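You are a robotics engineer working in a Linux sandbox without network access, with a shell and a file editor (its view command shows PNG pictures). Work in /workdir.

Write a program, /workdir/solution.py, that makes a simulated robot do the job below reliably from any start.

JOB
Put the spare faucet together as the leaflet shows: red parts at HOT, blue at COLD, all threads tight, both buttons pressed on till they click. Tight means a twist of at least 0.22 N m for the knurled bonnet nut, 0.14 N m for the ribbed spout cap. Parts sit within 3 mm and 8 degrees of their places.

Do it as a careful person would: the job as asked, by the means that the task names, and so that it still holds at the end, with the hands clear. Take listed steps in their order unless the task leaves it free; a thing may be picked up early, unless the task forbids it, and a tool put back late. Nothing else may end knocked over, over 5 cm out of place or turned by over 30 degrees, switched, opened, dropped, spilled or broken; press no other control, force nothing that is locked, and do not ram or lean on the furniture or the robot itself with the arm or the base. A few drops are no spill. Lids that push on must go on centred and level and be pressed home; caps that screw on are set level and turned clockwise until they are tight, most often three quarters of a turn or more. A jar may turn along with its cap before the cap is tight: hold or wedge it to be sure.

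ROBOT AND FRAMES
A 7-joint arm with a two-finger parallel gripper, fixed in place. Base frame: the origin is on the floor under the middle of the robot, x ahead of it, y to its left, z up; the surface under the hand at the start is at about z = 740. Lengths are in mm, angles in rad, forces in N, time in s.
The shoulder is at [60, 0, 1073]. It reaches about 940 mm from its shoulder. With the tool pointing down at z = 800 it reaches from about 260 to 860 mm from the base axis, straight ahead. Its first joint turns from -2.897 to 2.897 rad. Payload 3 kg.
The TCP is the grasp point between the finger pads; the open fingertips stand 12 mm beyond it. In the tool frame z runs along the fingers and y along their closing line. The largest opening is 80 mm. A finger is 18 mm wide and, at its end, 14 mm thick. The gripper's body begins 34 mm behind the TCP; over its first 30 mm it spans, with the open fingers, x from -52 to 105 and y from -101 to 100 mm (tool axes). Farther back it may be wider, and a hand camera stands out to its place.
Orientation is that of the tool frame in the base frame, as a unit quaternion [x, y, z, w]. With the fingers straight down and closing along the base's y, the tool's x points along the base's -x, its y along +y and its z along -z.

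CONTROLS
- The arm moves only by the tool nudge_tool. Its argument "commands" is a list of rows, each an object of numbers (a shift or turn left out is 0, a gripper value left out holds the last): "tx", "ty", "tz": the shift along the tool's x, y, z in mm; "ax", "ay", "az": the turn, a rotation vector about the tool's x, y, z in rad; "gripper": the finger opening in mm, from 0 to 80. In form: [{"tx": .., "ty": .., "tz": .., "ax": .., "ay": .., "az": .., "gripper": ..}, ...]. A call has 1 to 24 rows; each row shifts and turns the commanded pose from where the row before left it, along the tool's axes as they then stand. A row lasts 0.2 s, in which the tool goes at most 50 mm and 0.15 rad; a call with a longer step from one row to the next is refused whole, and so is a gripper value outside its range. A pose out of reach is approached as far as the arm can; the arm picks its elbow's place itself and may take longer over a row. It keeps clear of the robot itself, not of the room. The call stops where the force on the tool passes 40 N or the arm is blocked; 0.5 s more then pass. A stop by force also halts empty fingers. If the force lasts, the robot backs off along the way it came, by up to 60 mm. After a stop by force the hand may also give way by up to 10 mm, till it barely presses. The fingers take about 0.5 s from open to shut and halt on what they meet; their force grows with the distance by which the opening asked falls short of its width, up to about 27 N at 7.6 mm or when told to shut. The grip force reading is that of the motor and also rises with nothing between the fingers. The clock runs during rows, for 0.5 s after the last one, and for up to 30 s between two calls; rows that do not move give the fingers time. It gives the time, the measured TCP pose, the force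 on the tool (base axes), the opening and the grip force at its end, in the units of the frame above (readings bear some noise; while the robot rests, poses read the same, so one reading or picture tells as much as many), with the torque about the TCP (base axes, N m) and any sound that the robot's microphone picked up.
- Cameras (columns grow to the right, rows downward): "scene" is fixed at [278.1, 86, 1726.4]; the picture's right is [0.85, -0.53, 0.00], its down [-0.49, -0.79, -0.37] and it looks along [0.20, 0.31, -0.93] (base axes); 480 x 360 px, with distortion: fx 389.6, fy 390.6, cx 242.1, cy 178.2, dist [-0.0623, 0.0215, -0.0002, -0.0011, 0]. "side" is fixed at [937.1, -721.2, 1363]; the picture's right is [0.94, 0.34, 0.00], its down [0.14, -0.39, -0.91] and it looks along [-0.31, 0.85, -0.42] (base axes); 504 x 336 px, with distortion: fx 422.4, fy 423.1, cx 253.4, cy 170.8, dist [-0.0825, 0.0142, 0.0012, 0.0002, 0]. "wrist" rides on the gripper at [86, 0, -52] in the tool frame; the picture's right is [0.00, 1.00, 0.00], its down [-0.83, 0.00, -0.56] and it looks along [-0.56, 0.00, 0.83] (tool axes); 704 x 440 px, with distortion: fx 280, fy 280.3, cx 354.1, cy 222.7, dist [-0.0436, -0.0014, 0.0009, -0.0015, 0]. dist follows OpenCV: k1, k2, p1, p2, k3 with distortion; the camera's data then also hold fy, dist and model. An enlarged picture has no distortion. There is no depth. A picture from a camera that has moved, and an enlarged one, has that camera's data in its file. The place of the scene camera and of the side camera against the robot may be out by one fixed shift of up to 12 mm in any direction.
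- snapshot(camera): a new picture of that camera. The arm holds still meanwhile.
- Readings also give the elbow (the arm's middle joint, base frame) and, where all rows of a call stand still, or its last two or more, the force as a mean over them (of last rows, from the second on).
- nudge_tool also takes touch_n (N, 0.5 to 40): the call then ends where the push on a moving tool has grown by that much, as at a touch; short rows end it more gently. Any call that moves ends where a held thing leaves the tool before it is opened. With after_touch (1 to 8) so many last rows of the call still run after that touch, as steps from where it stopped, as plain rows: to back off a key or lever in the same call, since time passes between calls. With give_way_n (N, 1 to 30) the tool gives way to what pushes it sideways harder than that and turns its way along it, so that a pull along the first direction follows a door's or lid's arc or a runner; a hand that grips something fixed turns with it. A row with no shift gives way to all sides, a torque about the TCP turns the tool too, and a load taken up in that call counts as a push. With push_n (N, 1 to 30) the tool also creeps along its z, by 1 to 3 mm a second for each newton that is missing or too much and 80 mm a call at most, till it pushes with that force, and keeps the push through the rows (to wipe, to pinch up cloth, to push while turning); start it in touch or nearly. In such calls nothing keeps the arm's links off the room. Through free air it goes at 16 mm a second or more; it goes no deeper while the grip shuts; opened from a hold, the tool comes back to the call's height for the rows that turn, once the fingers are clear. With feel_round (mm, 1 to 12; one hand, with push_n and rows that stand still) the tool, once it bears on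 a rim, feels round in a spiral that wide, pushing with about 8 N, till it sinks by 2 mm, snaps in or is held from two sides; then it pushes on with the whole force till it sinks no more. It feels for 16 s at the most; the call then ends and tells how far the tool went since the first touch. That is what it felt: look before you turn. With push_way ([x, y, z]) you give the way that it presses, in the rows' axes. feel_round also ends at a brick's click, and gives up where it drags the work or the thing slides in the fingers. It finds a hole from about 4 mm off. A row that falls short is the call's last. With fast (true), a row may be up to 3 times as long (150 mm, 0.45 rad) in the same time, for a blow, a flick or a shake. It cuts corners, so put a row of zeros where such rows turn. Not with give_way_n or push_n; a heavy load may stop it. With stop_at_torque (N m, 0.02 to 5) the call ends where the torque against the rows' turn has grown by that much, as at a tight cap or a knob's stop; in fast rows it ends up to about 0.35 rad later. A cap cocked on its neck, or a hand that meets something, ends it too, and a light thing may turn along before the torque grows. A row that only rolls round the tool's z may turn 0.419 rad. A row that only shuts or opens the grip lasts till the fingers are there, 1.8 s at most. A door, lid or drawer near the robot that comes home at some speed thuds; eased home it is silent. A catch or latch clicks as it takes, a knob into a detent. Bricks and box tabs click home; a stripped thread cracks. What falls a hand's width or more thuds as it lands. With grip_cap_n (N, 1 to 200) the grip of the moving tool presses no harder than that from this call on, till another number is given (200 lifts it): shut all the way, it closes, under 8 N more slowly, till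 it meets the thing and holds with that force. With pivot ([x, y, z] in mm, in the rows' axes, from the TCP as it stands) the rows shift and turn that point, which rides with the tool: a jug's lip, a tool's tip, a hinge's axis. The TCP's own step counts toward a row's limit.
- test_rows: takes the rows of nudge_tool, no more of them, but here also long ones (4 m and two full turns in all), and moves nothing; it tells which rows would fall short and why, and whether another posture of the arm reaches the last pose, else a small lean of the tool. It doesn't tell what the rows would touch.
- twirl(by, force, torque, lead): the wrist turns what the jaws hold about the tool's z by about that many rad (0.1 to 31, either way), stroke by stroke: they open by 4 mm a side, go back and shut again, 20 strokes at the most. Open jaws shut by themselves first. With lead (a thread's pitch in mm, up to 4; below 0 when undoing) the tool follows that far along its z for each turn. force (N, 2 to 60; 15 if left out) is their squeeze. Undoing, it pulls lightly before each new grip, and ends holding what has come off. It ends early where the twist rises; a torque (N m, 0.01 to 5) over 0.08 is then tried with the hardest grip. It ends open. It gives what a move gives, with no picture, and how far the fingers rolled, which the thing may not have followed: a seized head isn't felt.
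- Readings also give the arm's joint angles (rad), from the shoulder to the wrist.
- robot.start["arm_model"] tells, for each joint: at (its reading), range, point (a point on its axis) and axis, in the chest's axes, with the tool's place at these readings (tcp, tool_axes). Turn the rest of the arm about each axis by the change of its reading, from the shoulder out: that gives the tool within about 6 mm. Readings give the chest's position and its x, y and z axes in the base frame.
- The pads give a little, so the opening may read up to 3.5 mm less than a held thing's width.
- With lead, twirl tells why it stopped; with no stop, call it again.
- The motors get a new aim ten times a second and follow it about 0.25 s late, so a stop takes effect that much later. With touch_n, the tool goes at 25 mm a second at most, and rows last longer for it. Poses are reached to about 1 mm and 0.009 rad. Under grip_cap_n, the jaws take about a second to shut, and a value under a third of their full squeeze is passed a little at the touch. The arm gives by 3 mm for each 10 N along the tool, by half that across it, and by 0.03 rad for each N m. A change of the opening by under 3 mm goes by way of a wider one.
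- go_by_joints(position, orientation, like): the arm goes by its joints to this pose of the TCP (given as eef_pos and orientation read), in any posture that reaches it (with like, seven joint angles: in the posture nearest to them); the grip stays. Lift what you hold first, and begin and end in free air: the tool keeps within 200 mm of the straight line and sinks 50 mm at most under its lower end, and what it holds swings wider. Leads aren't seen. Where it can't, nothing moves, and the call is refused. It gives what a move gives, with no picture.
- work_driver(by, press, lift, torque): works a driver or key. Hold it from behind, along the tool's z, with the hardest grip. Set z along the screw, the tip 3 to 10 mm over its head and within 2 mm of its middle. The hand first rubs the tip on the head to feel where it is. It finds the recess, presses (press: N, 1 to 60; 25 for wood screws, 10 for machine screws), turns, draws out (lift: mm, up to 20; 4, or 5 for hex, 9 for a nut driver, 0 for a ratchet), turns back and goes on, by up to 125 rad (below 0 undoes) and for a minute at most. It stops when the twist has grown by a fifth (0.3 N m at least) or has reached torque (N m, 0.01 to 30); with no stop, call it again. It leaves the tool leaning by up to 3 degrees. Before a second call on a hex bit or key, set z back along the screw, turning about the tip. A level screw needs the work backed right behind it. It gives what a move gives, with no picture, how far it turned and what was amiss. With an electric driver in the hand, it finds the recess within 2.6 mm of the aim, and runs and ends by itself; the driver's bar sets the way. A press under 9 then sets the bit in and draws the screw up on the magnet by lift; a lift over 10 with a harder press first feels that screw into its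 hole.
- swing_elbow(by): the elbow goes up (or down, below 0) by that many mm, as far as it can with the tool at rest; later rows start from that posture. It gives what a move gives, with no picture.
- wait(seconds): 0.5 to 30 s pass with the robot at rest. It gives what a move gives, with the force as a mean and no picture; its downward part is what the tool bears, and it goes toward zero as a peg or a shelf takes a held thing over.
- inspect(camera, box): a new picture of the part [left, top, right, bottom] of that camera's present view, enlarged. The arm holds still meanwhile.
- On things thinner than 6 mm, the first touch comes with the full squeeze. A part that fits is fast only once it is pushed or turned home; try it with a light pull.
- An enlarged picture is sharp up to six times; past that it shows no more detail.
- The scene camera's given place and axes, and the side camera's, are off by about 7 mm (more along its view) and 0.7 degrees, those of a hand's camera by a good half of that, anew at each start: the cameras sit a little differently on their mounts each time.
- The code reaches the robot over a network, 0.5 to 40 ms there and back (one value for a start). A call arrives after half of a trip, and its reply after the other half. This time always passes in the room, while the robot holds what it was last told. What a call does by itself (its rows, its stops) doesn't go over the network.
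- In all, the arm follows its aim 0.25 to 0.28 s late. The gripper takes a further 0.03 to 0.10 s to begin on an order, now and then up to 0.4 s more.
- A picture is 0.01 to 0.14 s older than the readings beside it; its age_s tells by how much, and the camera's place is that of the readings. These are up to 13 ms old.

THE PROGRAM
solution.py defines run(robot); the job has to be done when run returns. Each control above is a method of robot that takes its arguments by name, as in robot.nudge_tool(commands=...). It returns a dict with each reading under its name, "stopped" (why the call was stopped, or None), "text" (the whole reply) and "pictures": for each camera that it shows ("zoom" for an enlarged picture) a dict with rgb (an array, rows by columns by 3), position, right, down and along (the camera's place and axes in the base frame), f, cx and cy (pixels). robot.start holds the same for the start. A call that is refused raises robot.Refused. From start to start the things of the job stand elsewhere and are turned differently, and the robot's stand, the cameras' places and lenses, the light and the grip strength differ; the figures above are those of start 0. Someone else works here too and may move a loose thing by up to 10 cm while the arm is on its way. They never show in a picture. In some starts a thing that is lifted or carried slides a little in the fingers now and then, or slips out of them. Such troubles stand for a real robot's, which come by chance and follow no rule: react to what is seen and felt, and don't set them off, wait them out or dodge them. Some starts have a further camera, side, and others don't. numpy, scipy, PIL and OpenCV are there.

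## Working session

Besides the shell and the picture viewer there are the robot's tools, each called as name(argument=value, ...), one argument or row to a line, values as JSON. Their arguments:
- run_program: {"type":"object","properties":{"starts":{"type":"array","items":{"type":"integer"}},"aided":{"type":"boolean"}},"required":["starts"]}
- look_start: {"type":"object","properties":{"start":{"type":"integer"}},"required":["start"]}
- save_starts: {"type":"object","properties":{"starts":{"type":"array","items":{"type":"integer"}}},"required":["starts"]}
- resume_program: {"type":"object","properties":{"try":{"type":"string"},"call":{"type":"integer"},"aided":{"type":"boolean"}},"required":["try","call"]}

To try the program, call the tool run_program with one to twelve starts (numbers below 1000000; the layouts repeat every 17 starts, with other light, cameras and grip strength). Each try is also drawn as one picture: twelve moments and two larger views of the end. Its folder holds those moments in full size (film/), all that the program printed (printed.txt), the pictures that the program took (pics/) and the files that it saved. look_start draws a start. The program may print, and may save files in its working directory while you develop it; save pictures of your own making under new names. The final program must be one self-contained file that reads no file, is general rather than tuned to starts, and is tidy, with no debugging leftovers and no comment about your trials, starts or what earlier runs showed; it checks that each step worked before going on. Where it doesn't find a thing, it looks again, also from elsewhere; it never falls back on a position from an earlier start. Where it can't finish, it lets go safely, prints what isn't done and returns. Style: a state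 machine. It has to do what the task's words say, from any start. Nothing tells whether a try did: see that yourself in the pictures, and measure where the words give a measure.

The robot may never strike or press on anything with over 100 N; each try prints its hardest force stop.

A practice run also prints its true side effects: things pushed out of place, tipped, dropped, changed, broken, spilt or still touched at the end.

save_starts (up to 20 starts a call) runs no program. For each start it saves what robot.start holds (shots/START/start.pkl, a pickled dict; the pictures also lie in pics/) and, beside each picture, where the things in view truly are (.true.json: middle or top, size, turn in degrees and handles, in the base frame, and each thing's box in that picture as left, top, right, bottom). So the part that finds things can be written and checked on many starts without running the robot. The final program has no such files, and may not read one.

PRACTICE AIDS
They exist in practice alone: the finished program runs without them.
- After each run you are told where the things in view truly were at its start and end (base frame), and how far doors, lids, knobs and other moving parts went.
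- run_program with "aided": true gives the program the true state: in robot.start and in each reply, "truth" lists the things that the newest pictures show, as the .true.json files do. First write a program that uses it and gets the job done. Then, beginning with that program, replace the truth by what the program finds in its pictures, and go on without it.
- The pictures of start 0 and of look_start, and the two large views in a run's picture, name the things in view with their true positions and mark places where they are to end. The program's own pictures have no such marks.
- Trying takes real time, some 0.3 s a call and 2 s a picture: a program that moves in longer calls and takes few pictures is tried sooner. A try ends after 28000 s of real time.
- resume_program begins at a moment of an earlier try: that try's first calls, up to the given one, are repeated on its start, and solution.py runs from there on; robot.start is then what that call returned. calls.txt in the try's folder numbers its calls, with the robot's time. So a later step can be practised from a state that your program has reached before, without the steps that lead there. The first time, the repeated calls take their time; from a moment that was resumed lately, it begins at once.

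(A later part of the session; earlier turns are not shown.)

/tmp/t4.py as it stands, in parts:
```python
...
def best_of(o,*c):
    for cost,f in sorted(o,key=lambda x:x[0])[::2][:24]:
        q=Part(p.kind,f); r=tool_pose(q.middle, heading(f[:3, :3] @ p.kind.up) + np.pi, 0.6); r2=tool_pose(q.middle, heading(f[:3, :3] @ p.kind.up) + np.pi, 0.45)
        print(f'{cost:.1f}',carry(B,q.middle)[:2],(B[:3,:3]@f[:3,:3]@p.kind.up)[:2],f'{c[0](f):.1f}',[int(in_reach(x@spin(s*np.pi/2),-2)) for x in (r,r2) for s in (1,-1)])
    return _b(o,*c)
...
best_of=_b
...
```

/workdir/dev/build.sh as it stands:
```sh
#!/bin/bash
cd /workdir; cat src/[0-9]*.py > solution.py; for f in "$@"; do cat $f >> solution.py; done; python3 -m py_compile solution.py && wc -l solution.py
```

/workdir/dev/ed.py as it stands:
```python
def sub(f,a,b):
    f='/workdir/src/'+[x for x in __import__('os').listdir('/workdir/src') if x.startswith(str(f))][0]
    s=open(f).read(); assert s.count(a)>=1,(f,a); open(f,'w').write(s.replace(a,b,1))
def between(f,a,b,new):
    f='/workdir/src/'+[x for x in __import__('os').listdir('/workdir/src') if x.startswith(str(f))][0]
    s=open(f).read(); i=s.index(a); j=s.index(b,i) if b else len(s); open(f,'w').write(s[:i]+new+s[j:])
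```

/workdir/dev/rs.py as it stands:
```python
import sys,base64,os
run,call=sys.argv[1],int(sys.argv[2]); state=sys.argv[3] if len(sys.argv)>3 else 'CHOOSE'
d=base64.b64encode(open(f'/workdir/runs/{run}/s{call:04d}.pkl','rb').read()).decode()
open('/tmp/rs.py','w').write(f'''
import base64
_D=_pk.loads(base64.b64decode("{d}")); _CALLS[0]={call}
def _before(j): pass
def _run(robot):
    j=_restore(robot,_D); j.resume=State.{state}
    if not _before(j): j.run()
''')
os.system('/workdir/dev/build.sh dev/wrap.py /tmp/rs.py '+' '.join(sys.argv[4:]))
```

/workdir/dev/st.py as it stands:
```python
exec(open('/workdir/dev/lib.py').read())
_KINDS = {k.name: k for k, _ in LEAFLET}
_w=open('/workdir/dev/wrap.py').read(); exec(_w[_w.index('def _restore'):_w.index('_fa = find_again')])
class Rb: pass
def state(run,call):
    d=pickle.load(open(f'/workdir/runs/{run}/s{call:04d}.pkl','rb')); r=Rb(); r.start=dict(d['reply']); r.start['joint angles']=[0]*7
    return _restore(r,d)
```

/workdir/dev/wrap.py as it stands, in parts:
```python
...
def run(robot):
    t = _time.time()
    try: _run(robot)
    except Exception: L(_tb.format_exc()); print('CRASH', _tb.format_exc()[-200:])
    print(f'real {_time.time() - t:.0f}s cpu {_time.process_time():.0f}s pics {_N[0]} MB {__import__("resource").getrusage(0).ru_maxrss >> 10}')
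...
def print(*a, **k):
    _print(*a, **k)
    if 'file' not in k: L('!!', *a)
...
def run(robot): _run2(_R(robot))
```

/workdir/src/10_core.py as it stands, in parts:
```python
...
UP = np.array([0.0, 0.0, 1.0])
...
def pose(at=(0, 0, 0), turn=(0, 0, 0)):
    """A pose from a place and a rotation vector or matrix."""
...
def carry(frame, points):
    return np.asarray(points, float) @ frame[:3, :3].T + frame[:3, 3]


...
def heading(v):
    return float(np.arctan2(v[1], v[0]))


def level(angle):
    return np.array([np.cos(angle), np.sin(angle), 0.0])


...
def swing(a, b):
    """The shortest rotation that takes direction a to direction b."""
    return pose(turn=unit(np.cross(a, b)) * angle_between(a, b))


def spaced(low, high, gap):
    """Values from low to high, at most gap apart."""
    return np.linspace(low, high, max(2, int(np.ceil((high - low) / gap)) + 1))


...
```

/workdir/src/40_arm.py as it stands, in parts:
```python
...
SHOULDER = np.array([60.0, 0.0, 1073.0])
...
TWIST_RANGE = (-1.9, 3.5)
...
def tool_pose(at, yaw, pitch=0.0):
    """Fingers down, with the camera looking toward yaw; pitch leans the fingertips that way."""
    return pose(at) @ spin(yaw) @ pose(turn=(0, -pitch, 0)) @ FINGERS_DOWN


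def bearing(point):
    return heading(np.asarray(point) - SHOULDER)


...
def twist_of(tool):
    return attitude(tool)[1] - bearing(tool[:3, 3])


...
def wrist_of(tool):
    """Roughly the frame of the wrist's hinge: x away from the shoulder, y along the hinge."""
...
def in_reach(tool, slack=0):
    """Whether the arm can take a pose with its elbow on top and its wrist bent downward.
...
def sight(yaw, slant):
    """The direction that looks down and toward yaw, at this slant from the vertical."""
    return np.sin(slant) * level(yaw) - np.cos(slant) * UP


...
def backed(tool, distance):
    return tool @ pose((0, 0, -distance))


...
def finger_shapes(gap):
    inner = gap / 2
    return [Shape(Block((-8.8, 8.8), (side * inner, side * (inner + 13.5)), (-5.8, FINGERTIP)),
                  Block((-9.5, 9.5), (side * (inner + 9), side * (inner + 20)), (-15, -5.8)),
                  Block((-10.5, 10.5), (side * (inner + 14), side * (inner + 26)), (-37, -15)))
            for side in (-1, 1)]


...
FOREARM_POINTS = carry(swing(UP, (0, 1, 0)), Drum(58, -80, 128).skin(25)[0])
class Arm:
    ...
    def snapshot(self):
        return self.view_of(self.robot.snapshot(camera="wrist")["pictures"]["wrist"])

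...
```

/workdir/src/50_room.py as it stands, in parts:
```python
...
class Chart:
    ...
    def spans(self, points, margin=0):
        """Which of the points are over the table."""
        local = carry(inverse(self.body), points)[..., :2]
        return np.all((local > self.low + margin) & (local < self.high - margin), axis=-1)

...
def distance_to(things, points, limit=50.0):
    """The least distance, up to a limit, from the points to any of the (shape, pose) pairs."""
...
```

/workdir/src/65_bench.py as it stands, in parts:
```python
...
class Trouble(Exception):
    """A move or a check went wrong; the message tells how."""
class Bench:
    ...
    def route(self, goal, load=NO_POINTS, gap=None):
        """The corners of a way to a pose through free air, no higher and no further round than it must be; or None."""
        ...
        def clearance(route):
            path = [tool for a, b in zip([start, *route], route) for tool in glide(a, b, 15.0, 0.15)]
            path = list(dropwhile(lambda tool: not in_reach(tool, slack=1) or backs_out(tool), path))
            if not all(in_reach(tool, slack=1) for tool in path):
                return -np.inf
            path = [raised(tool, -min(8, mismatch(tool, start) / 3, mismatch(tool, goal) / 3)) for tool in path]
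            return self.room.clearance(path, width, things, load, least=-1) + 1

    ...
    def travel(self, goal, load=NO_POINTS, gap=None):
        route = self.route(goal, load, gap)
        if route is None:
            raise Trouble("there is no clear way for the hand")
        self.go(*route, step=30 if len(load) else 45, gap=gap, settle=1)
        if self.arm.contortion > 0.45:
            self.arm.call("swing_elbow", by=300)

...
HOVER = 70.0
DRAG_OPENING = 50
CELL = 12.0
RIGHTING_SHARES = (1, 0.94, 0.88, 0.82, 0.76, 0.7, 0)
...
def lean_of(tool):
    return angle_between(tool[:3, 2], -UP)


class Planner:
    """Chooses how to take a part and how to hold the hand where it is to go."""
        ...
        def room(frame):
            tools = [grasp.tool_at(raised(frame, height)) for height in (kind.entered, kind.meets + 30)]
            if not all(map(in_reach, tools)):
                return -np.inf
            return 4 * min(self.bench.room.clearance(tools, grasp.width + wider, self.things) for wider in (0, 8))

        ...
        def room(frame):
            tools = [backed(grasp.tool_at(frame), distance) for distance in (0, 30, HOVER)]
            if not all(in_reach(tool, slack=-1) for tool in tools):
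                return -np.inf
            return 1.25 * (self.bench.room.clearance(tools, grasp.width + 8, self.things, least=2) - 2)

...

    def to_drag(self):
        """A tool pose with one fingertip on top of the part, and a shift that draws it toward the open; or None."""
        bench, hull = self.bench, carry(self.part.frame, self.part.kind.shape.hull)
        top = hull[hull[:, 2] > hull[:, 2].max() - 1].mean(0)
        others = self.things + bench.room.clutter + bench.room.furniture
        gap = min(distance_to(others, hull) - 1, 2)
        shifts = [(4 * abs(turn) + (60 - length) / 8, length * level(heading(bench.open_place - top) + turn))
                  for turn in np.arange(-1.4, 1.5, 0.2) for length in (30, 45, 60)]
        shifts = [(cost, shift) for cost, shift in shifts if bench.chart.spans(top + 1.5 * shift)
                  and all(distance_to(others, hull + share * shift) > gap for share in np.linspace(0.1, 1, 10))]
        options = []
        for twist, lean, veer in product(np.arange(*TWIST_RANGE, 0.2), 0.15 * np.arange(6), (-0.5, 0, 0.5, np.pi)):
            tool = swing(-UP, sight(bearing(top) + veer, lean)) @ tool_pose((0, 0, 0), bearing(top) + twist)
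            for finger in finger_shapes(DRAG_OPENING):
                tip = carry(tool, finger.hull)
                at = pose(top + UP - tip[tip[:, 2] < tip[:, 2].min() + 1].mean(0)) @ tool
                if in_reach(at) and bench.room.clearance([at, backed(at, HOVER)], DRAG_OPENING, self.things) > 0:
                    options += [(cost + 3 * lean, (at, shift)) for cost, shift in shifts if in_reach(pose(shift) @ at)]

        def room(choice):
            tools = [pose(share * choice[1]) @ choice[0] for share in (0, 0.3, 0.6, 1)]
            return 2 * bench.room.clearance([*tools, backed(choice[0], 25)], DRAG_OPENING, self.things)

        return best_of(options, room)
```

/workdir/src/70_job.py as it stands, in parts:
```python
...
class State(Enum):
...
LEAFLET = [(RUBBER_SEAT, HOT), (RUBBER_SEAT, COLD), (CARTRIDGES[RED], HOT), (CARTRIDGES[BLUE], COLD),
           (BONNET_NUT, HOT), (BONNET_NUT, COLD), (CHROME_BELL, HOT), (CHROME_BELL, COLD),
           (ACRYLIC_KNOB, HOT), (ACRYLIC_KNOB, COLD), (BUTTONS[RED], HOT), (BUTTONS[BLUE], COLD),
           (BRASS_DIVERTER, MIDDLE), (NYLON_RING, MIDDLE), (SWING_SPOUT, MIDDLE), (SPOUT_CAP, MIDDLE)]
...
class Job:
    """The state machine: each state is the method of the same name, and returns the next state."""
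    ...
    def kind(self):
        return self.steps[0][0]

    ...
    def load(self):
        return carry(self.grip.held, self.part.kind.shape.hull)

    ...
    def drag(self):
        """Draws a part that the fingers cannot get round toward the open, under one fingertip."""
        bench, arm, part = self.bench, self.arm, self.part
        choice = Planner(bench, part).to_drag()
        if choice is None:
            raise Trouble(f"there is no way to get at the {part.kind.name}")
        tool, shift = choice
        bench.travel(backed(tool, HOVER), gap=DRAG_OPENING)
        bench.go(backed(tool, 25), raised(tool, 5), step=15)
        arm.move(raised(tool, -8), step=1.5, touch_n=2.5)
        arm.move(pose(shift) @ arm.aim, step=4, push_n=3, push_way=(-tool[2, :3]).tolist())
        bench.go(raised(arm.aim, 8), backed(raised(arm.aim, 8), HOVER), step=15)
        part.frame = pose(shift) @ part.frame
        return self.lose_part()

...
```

View /workdir/view/a.png

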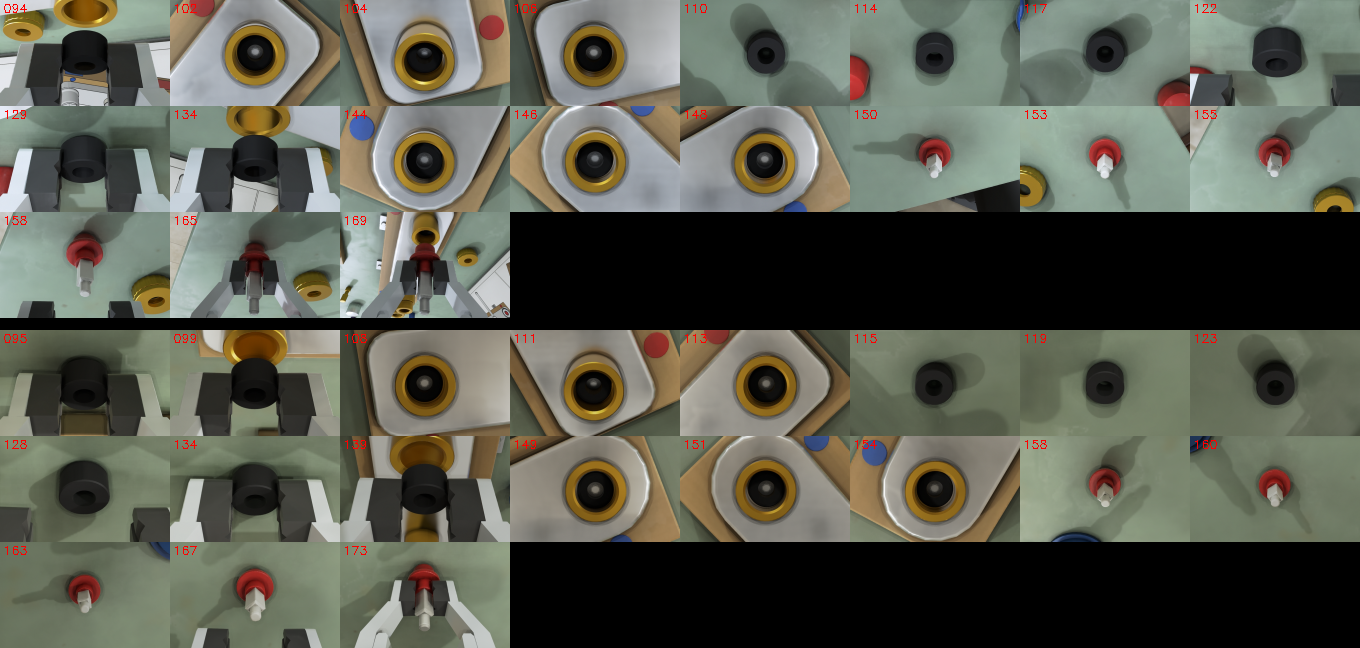

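```bash
cd /workdir && for r in runs/*_start1 runs/*_start103; do echo $r $(ls $r | grep -E "^s[0-9]+.pkl" | head -8); done; tail -32 runs/042_start6801/calls.txt | tr '\n' ';'; python3 - <<'E'
import pickle,numpy as np
d=pickle.load(open('/workdir/shots/1/start.pkl','rb')); print(d['arm_model'])
E
```

```text
runs/012_start1
runs/020_start1 s0058.pkl s0065.pkl s0089.pkl s0096.pkl s0119.pkl s0125.pkl s0149.pkl s0158.pkl
runs/030_start103 s0059.pkl s0066.pkl s0089.pkl s0096.pkl s0120.pkl s0127.pkl s0151.pkl s0157.pkl
110 203.5 s inspect;111 205.9 s wait;112 206.6 s nudge_tool;113 208.7 s nudge_tool;114 209.8 s nudge_tool;115 209.8 s inspect;116 212.2 s wait;117 212.9 s nudge_tool;118 215.1 s nudge_tool;119 216.1 s nudge_tool;120 216.1 s inspect;121 218.5 s wait;122 219.2 s nudge_tool;123 221.4 s nudge_tool;124 222.4 s nudge_tool;125 222.4 s inspect;126 224.8 s wait;127 225.5 s nudge_tool;128 227.7 s nudge_tool;129 228.7 s nudge_tool;130 228.7 s inspect;131 231.2 s wait;132 231.9 s nudge_tool;133 234.0 s nudge_tool;134 235.2 s nudge_tool;135 235.2 s inspect;136 237.8 s wait;137 238.5 s nudge_tool;138 240.4 s nudge_tool;139 241.5 s nudge_tool;140 241.5 s inspect;141 245.0 s nudge_tool;{'at': [0.53756, -0.39584, 0.00873, 2.39197, 0.00367, 1.14546, 0.54402], 'range': [[-2.86234, 2.86234], [-1.72788, 1.72788], [-2.86234, 2.86234], [0.10472, 3.03687], [-2.86234, 2.86234], [-0.57596, 3.12414], [-3.64774, 2.07694]], 'point': [[60.0, 0.0, 0.0], [60.0, 0.0, 0.0], [-44.7, -62.4, 291.6], [20.3, -22.8, 323.4], [348.6, 176.1, 240.1], [348.6, 176.1, 240.1], [423.9, 221.7, 133.1]], 'axis': [[0.0, 0.0, 1.0], [-0.512, 0.859, 0.0], [-0.3312, -0.1974, 0.9227], [-0.5189, 0.8548, -0.0034], [0.7794, 0.4715, -0.4126], [-0.5176, 0.8556, 0.0], [0.0, 0.0, -1.0]], 'slides': [False, False, False, False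, False, False, False], 'tcp': [423.9, 221.7, 33.1], 'tool_axes': [[-1.0, 0.0, 0.0], [0.0, 1.0, 0.0], [0.0, 0.0, -1.0]]}
```

```bash
cd /workdir && cat > /tmp/t5.py <<'E'
exec(open('dev/st.py').read())
j=state('030_start103',96); b=j.bench; p=j.part; print(p.kind.name,p.middle,b.chart.low,b.chart.high)
p.frame=pose((324,857,740)); P=Planner(b,p)
for back,op in product((0,5),(50,80)):
    top=p.middle+5*UP-back*level(bearing(p.middle)); res=[]
    for twist, lean, veer in product(np.arange(*TWIST_RANGE, 0.1), 0.075 * np.arange(6,14), (-0.5,-.25, 0,.25, 0.5)):
        tool = swing(-UP, sight(bearing(top) + veer, lean)) @ tool_pose((0, 0, 0), bearing(top) + twist)
        for finger in finger_shapes(op):
            tip = carry(tool, finger.hull)
            at = pose(top + UP - tip[tip[:, 2] < tip[:, 2].min() + 1].mean(0)) @ tool
            st=np.linalg.norm(wrist_of(at)[:3,3]-SHOULDER)
            if st<722:
                c=b.room.clearance([at, backed(at, HOVER)], op, P.things,least=-50)
                if c>-50: res.append((round(c,1),round(st,1),round(twist,1),round(lean,2),veer,in_reach(at),round(distance_to(P.things,carry(wrist_of(at),FOREARM_POINTS)),1)))
    print(back,op,len(res)); 
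    for r in sorted([r for r in res if r[1]<718],key=lambda r:-r[0])[:4]: print('  ',*r)
E
python3 /tmp/t5.py
```

```text
rubber seat [472.88 292.84 745.59] [-330. -642.] [459. 318.]
0 50 97
   -2.5 716.6 3.1 0.82 -0.25 False 4.3
   -2.9 709.2 3.3 0.98 0.5 False 0.4
   -2.9 707.6 3.4 0.98 0.5 False 0.1
   -3.0 710.2 3.4 0.9 0.5 False 4.6
0 80 150
   0.1 711.4 2.8 0.75 -0.25 True 5.5
   0.1 713.8 2.9 0.75 -0.25 True 7.8
   0.1 717.3 3.2 0.82 -0.25 False 4.0
   0.1 716.9 3.3 0.9 -0.25 False 3.5
5 50 202
   0.1 717.7 0.3 0.82 -0.25 False 12.0
   0.1 717.8 0.7 0.6 0.5 False 8.3
   -0.5 717.0 3.4 0.82 -0.25 False 10.7
   -0.9 713.5 3.2 0.82 -0.25 True 5.3
5 80 241
   0.1 716.8 -0.1 0.68 -0.25 False 26.5
   0.1 717.5 0.1 0.75 -0.25 False 18.5
   0.1 716.0 0.2 0.82 -0.25 False 9.0
   0.1 715.0 0.3 0.9 -0.25 False 3.9
```

```bash
cd /workdir && cat > /tmp/e.py <<'E'
exec(open('dev/ed.py').read())
between(65,'''    def to_drag(self):''',None,'''    def fingertip_poses(self, spot, opening, fineness):
        """The clear tool poses that have one fingertip just over a spot."""
        veers = [*np.linspace(-0.5, 0.5, 2 * fineness + 1), np.pi]
        for twist, lean, veer in product(np.arange(*TWIST_RANGE, 0.2 / fineness), spaced(0, 0.9, 0.16 / fineness), veers):
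            tool = swing(-UP, sight(bearing(spot) + veer, lean)) @ tool_pose((0, 0, 0), bearing(spot) + twist)
            for finger in finger_shapes(opening):
                tip = carry(tool, finger.hull)
                at = pose(spot + UP - tip[tip[:, 2] < tip[:, 2].min() + 1].mean(0)) @ tool
                if in_reach(at) and self.bench.room.clearance([at, backed(at, HOVER)], opening, self.things) > 0:
                    yield at

    def to_drag(self, opening, fineness):
        """A tool pose with one fingertip on top of the part, and a shift that draws it toward the open; or None."""
        bench, hull = self.bench, carry(self.part.frame, self.part.kind.shape.hull)
        top = hull[hull[:, 2] > hull[:, 2].max() - 1]
        middle, nearest = top.mean(0), min(top, key=lambda point: np.linalg.norm(point - SHOULDER))
        others = self.things + bench.room.clutter + bench.room.furniture
        gap = min(distance_to(others, hull) - 1, 2)
        shifts = [(4 * abs(turn) + (60 - length) / 8, length * level(heading(bench.open_place - middle) + turn))
                  for turn in np.arange(-1.4, 1.5, 0.2) for length in (30, 45, 60)]
        shifts = [(cost, shift) for cost, shift in shifts if bench.chart.spans(middle + 1.5 * shift)
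                  and all(distance_to(others, hull + share * shift) > gap for share in np.linspace(0.1, 1, 10))]
        spot = middle if fineness == 1 else (middle + 3 * nearest) / 4
        options = [(cost + 3 * lean_of(tool), (tool, shift)) for tool in self.fingertip_poses(spot, opening, fineness)
                   for cost, shift in shifts if in_reach(pose(shift) @ tool)]

        def room(choice):
            tools = [pose(share * choice[1]) @ choice[0] for share in (0, 0.3, 0.6, 1)]
            return 2 * bench.room.clearance([*tools, backed(choice[0], 25)], opening, self.things)

        return best_of(options, room)
''')
sub(65,"DRAG_OPENING = 50\n","")
sub(70,'''        """Draws a part that the fingers cannot get round toward the open, under one fingertip."""
        bench, arm, part = self.bench, self.arm, self.part
        choice = Planner(bench, part).to_drag()
        if choice is None:
            raise Trouble(f"there is no way to get at the {part.kind.name}")
        tool, shift = choice
        bench.travel(backed(tool, HOVER), gap=DRAG_OPENING)
''','''        """Draws a part that the fingers cannot get round toward the open, under one fingertip."""
        bench, arm, part = self.bench, self.arm, self.part
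        for opening, fineness in ((50, 1), (80, 2)):
            choice = Planner(bench, part).to_drag(opening, fineness)
            if choice:
                break
        else:
            raise Trouble(f"there is no way to get at the {part.kind.name}")
        tool, shift = choice
        bench.travel(backed(tool, HOVER), gap=opening)
''')
E
cp -r src dev/src_v3; python3 /tmp/e.py; cat > /tmp/t5.py <<'E'
exec(open('dev/st.py').read())
j=state('030_start103',96); b=j.bench; p=j.part
for at in ((324,857),(340,845),(400,825),(320,845)):
    p.frame=pose((*at,740)); P=Planner(b,p)
    for o,f in ((50,1),(80,2)):
        t=time.process_time(); c=P.to_drag(o,f)
        print(at,o,f'{time.process_time()-t:.0f}s',c and (round(lean_of(c[0]),2),round(twist_of(c[0]),2),c[1],np.linalg.norm(wrist_of(c[0])[:3,3]-SHOULDER),[distance_to(P.things,carry(wrist_of(pose(s*c[1])@c[0]),FOREARM_POINTS)) for s in (0,1)], b.route(backed(c[0],70),gap=o) is not None))
E
python3 /tmp/t5.py
```

```text
(324, 857) 50 1s None
(324, 857) 80 6s (0.67, np.float64(2.85), array([ -2.46, -59.95,   0.  ]), np.float64(708.8212962862909), [np.float64(17.40924383474772), np.float64(17.653143462809783)], True)
(340, 845) 50 1s None
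(340, 845) 80 53s (0.52, np.float64(2.55), array([ -4.99, -59.79,   0.  ]), np.float64(707.8379198114477), [np.float64(50.0), np.float64(48.55826822856146)], True)
(400, 825) 50 1s None
(400, 825) 80 8s (0.67, np.float64(3.25), array([-14.59, -58.2 ,   0.  ]), np.float64(713.1357500305261), [np.float64(9.150809096926112), np.float64(11.860645327119343)], True)
(320, 845) 50 1s (0.6, np.float64(0.67), array([-10.35, -43.79,   0.  ]), np.float64(710.3522924346223), [np.float64(7.098135159362258), np.float64(7.8779607864555175)], True)
(320, 845) 80 27s (0.45, np.float64(2.75), array([ -1.92, -59.97,   0.  ]), np.float64(713.2600767318814), [np.float64(50.0), np.float64(40.56258492275694)], True)
```

```bash
cd /workdir && cat > /tmp/e.py <<'E'
exec(open('dev/ed.py').read())
sub(65,"(middle + 3 * nearest) / 4","0.4 * middle + 0.6 * nearest")
sub(65,'''        veers = [*np.linspace(-0.5, 0.5, 2 * fineness + 1), np.pi]
        for twist, lean, veer in product(np.arange(*TWIST_RANGE, 0.2 / fineness), spaced(0, 0.9, 0.16 / fineness), veers):
''','''        for twist, lean, veer in product(np.arange(*TWIST_RANGE, 0.2 / fineness), np.arange(0, 0.87, 0.15 / fineness),
                                         [*spaced(-0.5, 0.5, 0.5 / fineness), np.pi]):
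''')
sub(65,'''and a shift that draws it toward the open; or None."""''','''and a shift that draws it toward the open; or None.
        A finer search is for the limit of the arm's reach, so it aims at the near edge of the top."""''')
E
python3 /tmp/e.py; awk 'length>120' src/*.py; cat > dev/r6801.py <<'E'
def _run(robot):
    robot.start['pictures']=robot.snapshot(camera='wrist')['pictures']
    j=Job(robot); j.steps=LEAFLET[1:3]; Job.aim_spout=lambda s: State.WITHDRAW; j.run()
E
dev/build.sh dev/wrap.py dev/r6801.py
```

```text
2573 solution.py
```

resume_program(
  try="042_start6801",
  call=141,
)

```text
start 6801: the program ran to its end; ended at 619 s after 143 calls; force stops 0; side effects: none; picture: runs/043_start6801/film.png
truly, at the start (base frame, mm): rubber seat middle [383.0, 785.0, 745.0], turned 51.0 degrees; red cartridge middle [225.0, 303.0, 763.0], turned 123.0 degrees; chrome bell middle [276.0, 690.0, 757.0], turned -103.0 degrees; acrylic knob middle [152.0, 509.0, 751.0], turned 26.0 degrees; rubber seat middle [473.0, 293.0, 745.0], turned 30.0 degrees; blue cartridge middle [37.0, 508.0, 763.0], turned -77.0 degrees; chrome bell middle [548.0, 418.0, 757.0], turned -96.0 degrees; acrylic knob middle [245.0, 514.0, 751.0], turned 144.0 degrees; brass diverter middle [132.0, 565.0, 755.0], turned -150.0 degrees; nylon ring middle [336.0, 465.0, 744.0], turned 46.0 degrees; swing spout middle [279.0, 459.0, 759.0], turned -148.0 degrees; knurled bonnet nut middle [216.0, 626.0, 747.0], turned 4.0 degrees; red button middle [90.0, 424.0, 747.0], turned -49.0 degrees; knurled bonnet nut middle [449.0, 191.0, 747.0], turned 24.0 degrees; blue button middle [383.0, 377.0, 747.0], turned -48.0 degrees; ribbed spout cap middle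 [370.0, 677.0, 751.0], turned -57.0 degrees
truly, at the end (base frame, mm): rubber seat middle [324.0, 857.0, 745.0], turned 34.0 degrees; red cartridge middle [225.0, 303.0, 763.0], turned 123.0 degrees; chrome bell middle [276.0, 690.0, 757.0], turned -103.0 degrees; acrylic knob middle [152.0, 509.0, 751.0], turned 26.0 degrees; rubber seat middle [321.0, 613.0, 789.0], turned 61.0 degrees; blue cartridge middle [37.0, 508.0, 763.0], turned -77.0 degrees; chrome bell middle [548.0, 418.0, 757.0], turned -96.0 degrees; acrylic knob middle [245.0, 514.0, 751.0], turned 144.0 degrees; brass diverter middle [132.0, 565.0, 755.0], turned -150.0 degrees; nylon ring middle [336.0, 465.0, 744.0], turned 46.0 degrees; swing spout middle [279.0, 459.0, 759.0], turned -148.0 degrees; knurled bonnet nut middle [216.0, 626.0, 747.0], turned 4.0 degrees; red button middle [90.0, 424.0, 747.0], turned -49.0 degrees; knurled bonnet nut middle [449.0, 191.0, 747.0], turned 24.0 degrees; blue button middle [383.0, 377.0, 747.0], turned -48.0 degrees; ribbed spout cap middle [370.0, 677.0, 751.0], turned -57.0 degrees
Not done: rubber seat on the COLD post; red cartridge on the HOT post
real 281s cpu 142s pics 48 MB 339
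```

```bash
cd /workdir && grep -E "^[A-Z]|=> part" runs/043_start6801/log.txt | cut -c1-100 | head -24; sed -n '/^DRAG/,/^SEARCH/p' runs/043_start6801/log.txt | cut -c1-250 | head -28
```

```text
FIND_FAUCET rubber seat call1
SURVEY rubber seat call7
CALIBRATE rubber seat call33
CHOOSE rubber seat call59
LOCATE rubber seat call59
  => part rubber seat [324.08 855.99 740.41] yaw-0.0 tilt0.0 h0.0 score 0.89 
PLAN rubber seat call62
DRAG rubber seat call62
SEARCH rubber seat call67
CHOOSE rubber seat call73
LOCATE rubber seat call73
  => part rubber seat [324.2  856.44 740.41] yaw-0.0 tilt0.0 h0.0 score 0.89 
PLAN rubber seat call75
DRAG rubber seat call75
SEARCH rubber seat call80
CHOOSE rubber seat call86
LOCATE rubber seat call86
  => part rubber seat [324.29 856.84 740.41] yaw-0.0 tilt0.0 h0.0 score 0.90 
PLAN rubber seat call88
DRAG rubber seat call88
SEARCH rubber seat call93
CHOOSE rubber seat call99
LOCATE rubber seat call99
  => part rubber seat [324.16 856.6  740.41] yaw-0.0 tilt0.0 h0.0 score 0.89 
DRAG rubber seat call62
    t347 n20  p[337.9, 785.5, 818.2] e[-0.14 -0.24  0.2 ] j3 0.2 w[-1.   0.2 -2.1] yaw4.07 lean0.68 F[0.1, 0.7, 0.3] Mz0.01 g79.8/0.1  
    t349 n5  p[361.5, 822.8, 767.9] e[ 0.63 -0.26 -0.45] j3 0.3 w[-0.8  0.4 -2.3] yaw4.07 lean0.68 F[-0.3, 0.1, -0.7] Mz-0.01 g79.8/0.1  
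    t351 n9 {'touch_n': 2.5} p[361.1, 822.1, 762.1] e[ 0.23 -0.96  6.75] j3 0.3 w[-0.8  0.4 -2.4] yaw4.07 lean0.68 F[-1.7, -0.8, 0.9] Mz0.02 g79.4/0.1  stopped in row 8: the force on the tool changed by as much as was aske
    t355 n16 {'push_n': 3} p[357.8, 763.3, 758.0] e[-0.84  1.15 -4.1 ] j3 0.1 w[-1.   0.1 -2. ] yaw4.08 lean0.68 F[1.1, 3.1, 4.7] Mz0.16 g79.2/0.0  
    t357 n6  p[334.4, 725.6, 820.0] e[-0.71  0.12 -0.36] j3 -0.0 w[-1.1  0.1 -1.9] yaw4.07 lean0.68 F[0.3, 0.5, 0.3] Mz-0.02 g79.5/0.0  
  cpu 9
SEARCH rubber seat call67
DRAG rubber seat call75
    t393 n20  p[337.8, 785.9, 816.4] e[-0.36 -0.29 -1.6 ] j3 0.2 w[-1.   0.3 -2.1] yaw4.06 lean0.67 F[-0.8, -0.2, -0.1] Mz0.03 g79.5/0.0  
    t395 n6  p[361.3, 821.8, 766.2] e[ 0.31 -1.71 -2.15] j3 0.3 w[-0.9  0.4 -2.3] yaw4.06 lean0.67 F[-0.2, 0.3, 0.9] Mz0.01 g79.5/0.1  
    t396 n8 {'touch_n': 2.5} p[361.3, 823.2, 762.5] e[ 0.31 -0.31  7.15] j3 0.3 w[-0.9  0.4 -2.4] yaw4.07 lean0.67 F[-0.4, -1.2, 1.8] Mz0.05 g79.5/0.0  stopped in row 5: the force on the tool changed by as much as was aske
    t400 n15 {'push_n': 3} p[359.2, 764.3, 758.0] e[ 0.38  1.05 -4.5 ] j3 0.1 w[-1.   0.1 -2. ] yaw4.08 lean0.67 F[1.4, 3.8, 4.0] Mz0.14 g79.4/0.0  
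    t402 n6  p[335.9, 725.9, 818.4] e[-0.61 -1.01 -2.26] j3 0.0 w[-1.1  0.1 -1.8] yaw4.07 lean0.67 F[0.4, -0.8, -0.5] Mz0.0 g79.9/0.0  
  cpu 9
SEARCH rubber seat call80
DRAG rubber seat call88
    t441 n20  p[339.3, 785.5, 817.0] e[ 1.04 -1.09 -1.  ] j3 0.2 w[-1.   0.3 -2.1] yaw4.07 lean0.67 F[-0.1, -0.1, 0.8] Mz0.02 g79.9/0.1  
    t443 n5  p[362.6, 822.4, 767.0] e[ 1.51 -1.51 -1.35] j3 0.3 w[-0.9  0.4 -2.3] yaw4.07 lean0.67 F[-1.0, -0.9, -0.1] Mz0.02 g79.9/0.1  
    t445 n8 {'touch_n': 2.5} p[361.0, 824.2, 762.5] e[-0.09  0.29  7.15] j3 0.3 w[-0.9  0.4 -2.3] yaw4.07 lean0.67 F[-0.9, 0.2, 0.8] Mz-0.02 g79.9/0.1  stopped in row 6: the force on the tool changed by as much as was aske
    t448 n15 {'push_n': 3} p[359.3, 764.6, 758.2] e[ 0.79  0.35 -4.3 ] j3 0.1 w[-1.1  0.1 -2. ] yaw4.08 lean0.68 F[2.2, 1.8, 4.2] Mz0.21 g79.7/0.1  
    t450 n6  p[337.7, 725.9, 820.2] e[ 1.38 -1.06 -0.36] j3 0.0 w[-1.2  0.1 -1.8] yaw4.07 lean0.68 F[0.4, -1.0, -1.5] Mz-0.04 g79.8/0.1  
  cpu 10
SEARCH rubber seat call93
DRAG rubber seat call101
    t490 n20  p[336.4, 788.4, 817.5] e[-1.73  2.04 -0.5 ] j3 0.3 w[-1.1  0.3 -2. ] yaw4.08 lean0.68 F[0.3, 0.1, 0.5] Mz-0.03 g79.8/0.0  
    t492 n5  p[360.2, 824.3, 768.6] e[-0.75  0.62  0.25] j3 0.4 w[-0.9  0.4 -2.3] yaw4.07 lean0.67 F[-0.7, 0.0, 0.2] Mz0.01 g79.8/0.1  
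    t493 n9 {'touch_n': 2.5} p[361.0, 822.8, 762.3] e[ 0.05 -0.88  6.95] j3 0.4 w[-0.9  0.4 -2.3] yaw4.07 lean0.67 F[-0.4, -0.3, 0.6] Mz0.0 g79.8/0.1  stopped in row 7: the force on the tool changed by as much as was aske
```

```bash
cd /workdir && cat > /tmp/e.py <<'E'
exec(open('dev/ed.py').read())
sub(65,'''; or None.
        A finer search is for the limit of the arm's reach, so it aims at the near edge of the top."""''','''; or None."""''')
sub(65,'''        top = hull[hull[:, 2] > hull[:, 2].max() - 1]
        middle, nearest = top.mean(0), min(top, key=lambda point: np.linalg.norm(point - SHOULDER))
''','''        top = hull[hull[:, 2] > hull[:, 2].max() - 1].mean(0)
''')
sub(65,"bench.open_place - middle)","bench.open_place - top)")
sub(65,"bench.chart.spans(middle + 1.5","bench.chart.spans(top + 1.5")
sub(65,'''        spot = middle if fineness == 1 else 0.4 * middle + 0.6 * nearest
''','')
sub(65,"self.fingertip_poses(spot, opening, fineness)","self.fingertip_poses(top, opening, fineness)")
E
python3 /tmp/e.py; awk 'length>120' src/*.py; cat > /tmp/x.py <<'E'
def _before(j):
    j.steps=LEAFLET[1:3]; Job.aim_spout=lambda s: State.WITHDRAW
E
python3 dev/rs.py 043_start6801 62 PLAN /tmp/x.py
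```

```text
2576 solution.py
```

resume_program(
  try="043_start6801",
  call=203,
)

```text
start 6801: the program ran to its end; ended at 478 s after 61 calls; force stops 0; side effects: none; picture: runs/044_start6801/film.png
truly, at the start (base frame, mm): rubber seat middle [383.0, 785.0, 745.0], turned 51.0 degrees; red cartridge middle [225.0, 303.0, 763.0], turned 123.0 degrees; chrome bell middle [276.0, 690.0, 757.0], turned -103.0 degrees; acrylic knob middle [152.0, 509.0, 751.0], turned 26.0 degrees; rubber seat middle [473.0, 293.0, 745.0], turned 30.0 degrees; blue cartridge middle [37.0, 508.0, 763.0], turned -77.0 degrees; chrome bell middle [548.0, 418.0, 757.0], turned -96.0 degrees; acrylic knob middle [245.0, 514.0, 751.0], turned 144.0 degrees; brass diverter middle [132.0, 565.0, 755.0], turned -150.0 degrees; nylon ring middle [336.0, 465.0, 744.0], turned 46.0 degrees; swing spout middle [279.0, 459.0, 759.0], turned -148.0 degrees; knurled bonnet nut middle [216.0, 626.0, 747.0], turned 4.0 degrees; red button middle [90.0, 424.0, 747.0], turned -49.0 degrees; knurled bonnet nut middle [449.0, 191.0, 747.0], turned 24.0 degrees; blue button middle [383.0, 377.0, 747.0], turned -48.0 degrees; ribbed spout cap middle [370.0, 677.0, 751.0], turned -57.0 degrees
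truly, at the end (base frame, mm): rubber seat middle [322.0, 858.0, 745.0], turned 41.0 degrees; red cartridge middle [225.0, 303.0, 763.0], turned 123.0 degrees; chrome bell middle [276.0, 690.0, 757.0], turned -103.0 degrees; acrylic knob middle [152.0, 509.0, 751.0], turned 26.0 degrees; rubber seat middle [321.0, 613.0, 789.0], turned 61.0 degrees; blue cartridge middle [37.0, 508.0, 763.0], turned -77.0 degrees; chrome bell middle [548.0, 418.0, 757.0], turned -96.0 degrees; acrylic knob middle [245.0, 514.0, 751.0], turned 144.0 degrees; brass diverter middle [132.0, 565.0, 755.0], turned -150.0 degrees; nylon ring middle [336.0, 465.0, 744.0], turned 46.0 degrees; swing spout middle [279.0, 459.0, 759.0], turned -148.0 degrees; knurled bonnet nut middle [216.0, 626.0, 747.0], turned 4.0 degrees; red button middle [90.0, 424.0, 747.0], turned -49.0 degrees; knurled bonnet nut middle [449.0, 191.0, 747.0], turned 24.0 degrees; blue button middle [383.0, 377.0, 747.0], turned -48.0 degrees; ribbed spout cap middle [370.0, 677.0, 751.0], turned -57.0 degrees
DRAG: there is no way to get at the rubber seat
Not done: rubber seat on the COLD post; red cartridge on the HOT post
real 92s cpu 37s pics 16 MB 195
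```

```bash
cd /workdir && sed -n '/^DRAG/,/^SEARCH/p' runs/044_start6801/log.txt | cut -c1-200 | head -22; grep "=> part" runs/044_start6801/log.txt | cut -c1-100; grep -l "^DRAG" runs/*/log.txt
```

```text
DRAG rubber seat call62
    t342 n20  p[337.0, 786.9, 814.2] e[-0.11  0.33 -0.05] j3 0.0 w[-1.   0.1 -1.9] yaw4.07 lean0.75 F[1.2, 0.9, -0.3] Mz0.02 g79.9/0.1  
    t343 n5  p[362.2, 827.8, 767.8] e[ 0.18  0.54 -0.23] j3 0.2 w[-0.9  0.3 -2.3] yaw4.07 lean0.75 F[-0.6, 0.4, 0.6] Mz-0.01 g79.9/0.1  
    t345 n9 {'touch_n': 2.5} p[362.2, 827.9, 762.3] e[0.18 0.64 7.27] j3 0.2 w[-0.9  0.3 -2.3] yaw4.07 lean0.75 F[0.6, -0.3, 1.2] Mz0.01 g79.9/0.0  stopped in row 7: the force on the tool changed by a
    t348 n12 {'push_n': 3} p[336.2, 791.7, 758.2] e[ 0.91 -0.13 -4.1 ] j3 -0.0 w[-1.   0.1 -1.9] yaw4.08 lean0.75 F[2.0, 2.4, 3.7] Mz0.26 g79.5/0.0  
    t350 n6  p[310.6, 750.4, 816.0] e[-0.83 -0.28 -1.23] j3 -0.2 w[-1.2 -0.  -1.6] yaw4.07 lean0.75 F[0.2, 1.5, 0.0] Mz-0.02 g79.9/0.1  
  cpu 4
SEARCH rubber seat call67
DRAG rubber seat call73
    t370 n20  p[338.0, 787.6, 814.4] e[1.44 0.5  0.15] j3 -0.1 w[-0.7  0.1 -2.1] yaw4.07 lean0.75 F[-0.4, -0.4, -0.2] Mz0.01 g79.9/0.0  
    t372 n5  p[362.1, 830.3, 769.8] e[0.67 2.48 1.77] j3 0.0 w[-0.6  0.3 -2.4] yaw4.07 lean0.75 F[0.8, 0.1, -0.3] Mz0.0 g79.9/0.1  
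    t374 n10 {'touch_n': 2.5} p[361.8, 827.9, 762.6] e[0.37 0.08 7.57] j3 0.0 w[-0.6  0.2 -2.3] yaw4.07 lean0.75 F[-0.4, 0.5, -0.6] Mz0.01 g79.9/0.0  stopped in row 7: the force on the tool changed by
    t377 n12 {'push_n': 3} p[343.2, 787.2, 758.1] e[ 0.55  0.02 -4.5 ] j3 -0.2 w[-0.7  0.  -2.1] yaw4.08 lean0.75 F[1.5, 3.8, 4.9] Mz0.16 g79.7/0.0  
    t379 n6  p[318.3, 744.9, 815.6] e[-0.08 -1.33 -1.55] j3 -0.3 w[-0.8 -0.1 -1.9] yaw4.07 lean0.75 F[-0.3, -0.6, -0.4] Mz0.0 g79.7/0.0  
  cpu 5
SEARCH rubber seat call78
DRAG rubber seat call84
    t397 n20  p[336.9, 787.4, 815.5] e[0.59 0.22 1.25] j3 -0.1 w[-0.8  0.1 -2.1] yaw4.08 lean0.75 F[-0.5, -0.4, -0.7] Mz0.06 g79.7/0.1  
    t399 n5  p[361.3, 828.0, 770.3] e[0.12 0.09 2.27] j3 0.1 w[-0.7  0.3 -2.3] yaw4.08 lean0.75 F[-0.3, 0.9, -0.2] Mz0.05 g79.7/0.0  
    t401 n9 {'touch_n': 2.5} p[361.4, 829.4, 762.1] e[0.22 1.49 7.07] j3 0.1 w[-0.7  0.3 -2.4] yaw4.08 lean0.75 F[-0.5, -0.2, 0.9] Mz0.03 g79.7/0.1  stopped in row 8: the force on the tool changed by 
    t404 n12 {'push_n': 3} p[342.5, 789.0, 758.2] e[ 0.22  0.34 -3.9 ] j3 -0.1 w[-0.8  0.  -2.1] yaw4.09 lean0.75 F[2.5, 1.6, 4.5] Mz0.19 g79.8/0.4  
    t406 n6  p[318.6, 747.0, 814.8] e[ 0.72 -0.91 -2.45] j3 -0.3 w[-0.9 -0.1 -1.9] yaw4.08 lean0.75 F[-0.5, 0.3, -0.2] Mz-0.01 g79.7/0.0  
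  => part rubber seat [323.47 856.51 740.41] yaw-0.0 tilt0.0 h0.0 score 0.92 
  => part rubber seat [323.2  856.59 740.41] yaw-0.0 tilt0.0 h0.0 score 0.92 
  => part rubber seat [323.16 857.33 740.41] yaw-0.0 tilt0.0 h0.0 score 0.91 
  => part rubber seat [322.97 857.16 740.41] yaw0.0 tilt0.0 h0.0 score 0.91 
  => part rubber seat [322.25 858.12 740.41] yaw-0.0 tilt0.0 h0.0 score 0.91 
  => part rubber seat [322.31 858.21 740.41] yaw-0.1 tilt0.0 h0.0 score 0.92 
runs/023_start2/log.txt
runs/027_start15/log.txt
runs/028_start2/log.txt
runs/032_start104/log.txt
runs/032_start117/log.txt
runs/043_start6801/log.txt
runs/044_start6801/log.txt
```

```bash
cd /workdir && for r in 023_start2 027_start15 028_start2 032_start104 032_start117; do echo == $r; grep -E "^DRAG|=> part" runs/$r/log.txt | grep -B1 -A1 "^DRAG" | cut -c1-80 | head -8; done; sed -n '/^DRAG/,/^SEARCH/p' runs/032_start104/log.txt | cut -c1-200 | head -6
```

```text
== 023_start2
DRAG chrome bell call362
  => part chrome bell [694.57 553.72 740.38] yaw-0.0 tilt0.0 h0.0 score 0.65 TRU
== 027_start15
  => part red button [812.72 422.85 740.13] yaw-0.1 tilt0.0 h0.0 score 0.90 TRUE
DRAG red button call546
  => part red button [753.96 419.53 739.3 ] yaw-0.0 tilt1.2 h-0.8 score 0.78 TRU
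== 028_start2
  => part chrome bell [730.25 579.76 740.61] yaw-0.2 tilt0.0 h0.0 score 0.66 TRU
DRAG chrome bell call347
  => part chrome bell [690.06 567.48 740.61] yaw-0.0 tilt0.0 h0.0 score 0.67 TRU
== 032_start104
  => part chrome bell [729.83 579.15 740.44] yaw-0.2 tilt0.0 h0.0 score 0.59 TRU
DRAG chrome bell call335
  => part chrome bell [686.96 575.97 740.44] yaw-0.5 tilt0.0 h0.0 score 0.63 TRU
== 032_start117
  => part red button [813.01 423.54 740.54] yaw-0.0 tilt0.0 h0.0 score 0.92 TRUE
DRAG red button call456
  => part red button [753.96 418.7  740.54] yaw0.0 tilt0.0 h0.0 score 0.91 TRUE 
DRAG chrome bell call335
    t504 n8  p[677.8, 558.9, 838.1] e[-0.13  0.43  0.12] j3 -0.1 w[ 0.2  0.5 -1.2] yaw1.81 lean0.45 F[0.7, -0.2, 1.1] Mz0.01 g50.0/0.1  
    t506 n5  p[700.9, 579.0, 779.3] e[-0.06  0.62 -0.65] j3 -0.1 w[ 0.2  0.6 -1.1] yaw1.81 lean0.45 F[-0.2, -0.1, 0.4] Mz0.01 g50.0/0.0  
    t508 n9 {'touch_n': 2.5} p[701.3, 578.0, 774.3] e[ 0.34 -0.38  7.35] j3 -0.1 w[ 0.2  0.6 -1.1] yaw1.81 lean0.45 F[-1.1, 0.1, -0.1] Mz0.0 g50.0/0.1  stopped in row 6: the force on the tool changed 
    t511 n12 {'push_n': 3} p[656.0, 571.1, 773.6] e[-0.86  0.17 -0.7 ] j3 -0.1 w[ 0.2  0.4 -1.1] yaw1.81 lean0.45 F[0.7, 0.8, 3.3] Mz0.04 g50.4/1.1  
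    t512 n6  p[632.8, 551.2, 844.3] e[ 0.04  0.02 -0.25] j3 -0.1 w[ 0.2  0.3 -1.1] yaw1.81 lean0.45 F[-0.4, -0.9, -0.3] Mz0.02 g50.0/0.1  
```

```bash
cd /workdir && cp dev/src_v3/*.py src/ && grep -n "^def laid" -A6 src/*.py && grep -n "^class Part" -A32 src/60_find.py
```

```text
src/60_find.py:136:def laid(shape, turn, place):
src/60_find.py-137-    """The pose of a shape that has this turn and lies on a level with its middle over a place."""
src/60_find.py-138-    offset = carry(turn, shape.middle) * [1, 1, 0] + UP * carry(turn, shape.hull)[:, 2].min()
src/60_find.py-139-    return pose(place - offset) @ turn
src/60_find.py-140-
src/60_find.py-141-
src/60_find.py-142-def showing(views, shape, frame, most=3, least_share=0.55):
87:class Part:
88-    """A part that was seen: where it is, and how well the pictures bore that out."""
89-    kind: Kind
90-    frame: np.ndarray
91-    score: float = 1.0
92-
93-    @property
94-    def thing(self):
95-        return self.kind.shape, self.frame
96-
97-    @property
98-    def middle(self):
99-        return carry(self.frame, self.kind.shape.middle)
100-
101-    @property
102-    def tilt(self):
103-        return angle_between(self.frame[:3, :3] @ self.kind.up, UP)
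104-
105-    def stands(self, floor):
106-        return self.tilt < 0.05 and abs(self.frame[2, 3] - floor) < 1
107-
108-    def near(self, other):
109-        return np.linalg.norm(self.middle - other.middle) < 11
110-
111-    def gap_to(self, other):
112-        return distance_to([other.thing], carry(self.frame, self.kind.shape.skin))
113-
114-
115-def swept(views, kind, frame, shifts, others=()):
116-    """The part at the one of these shifts where its edges match best."""
117-    scores = sum(sweep(view, kind.shape, frame, shifts, others) for view in views)
118-    return Part(kind, pose(shifts[scores.argmax()]) @ frame, scores.max())
119-
```

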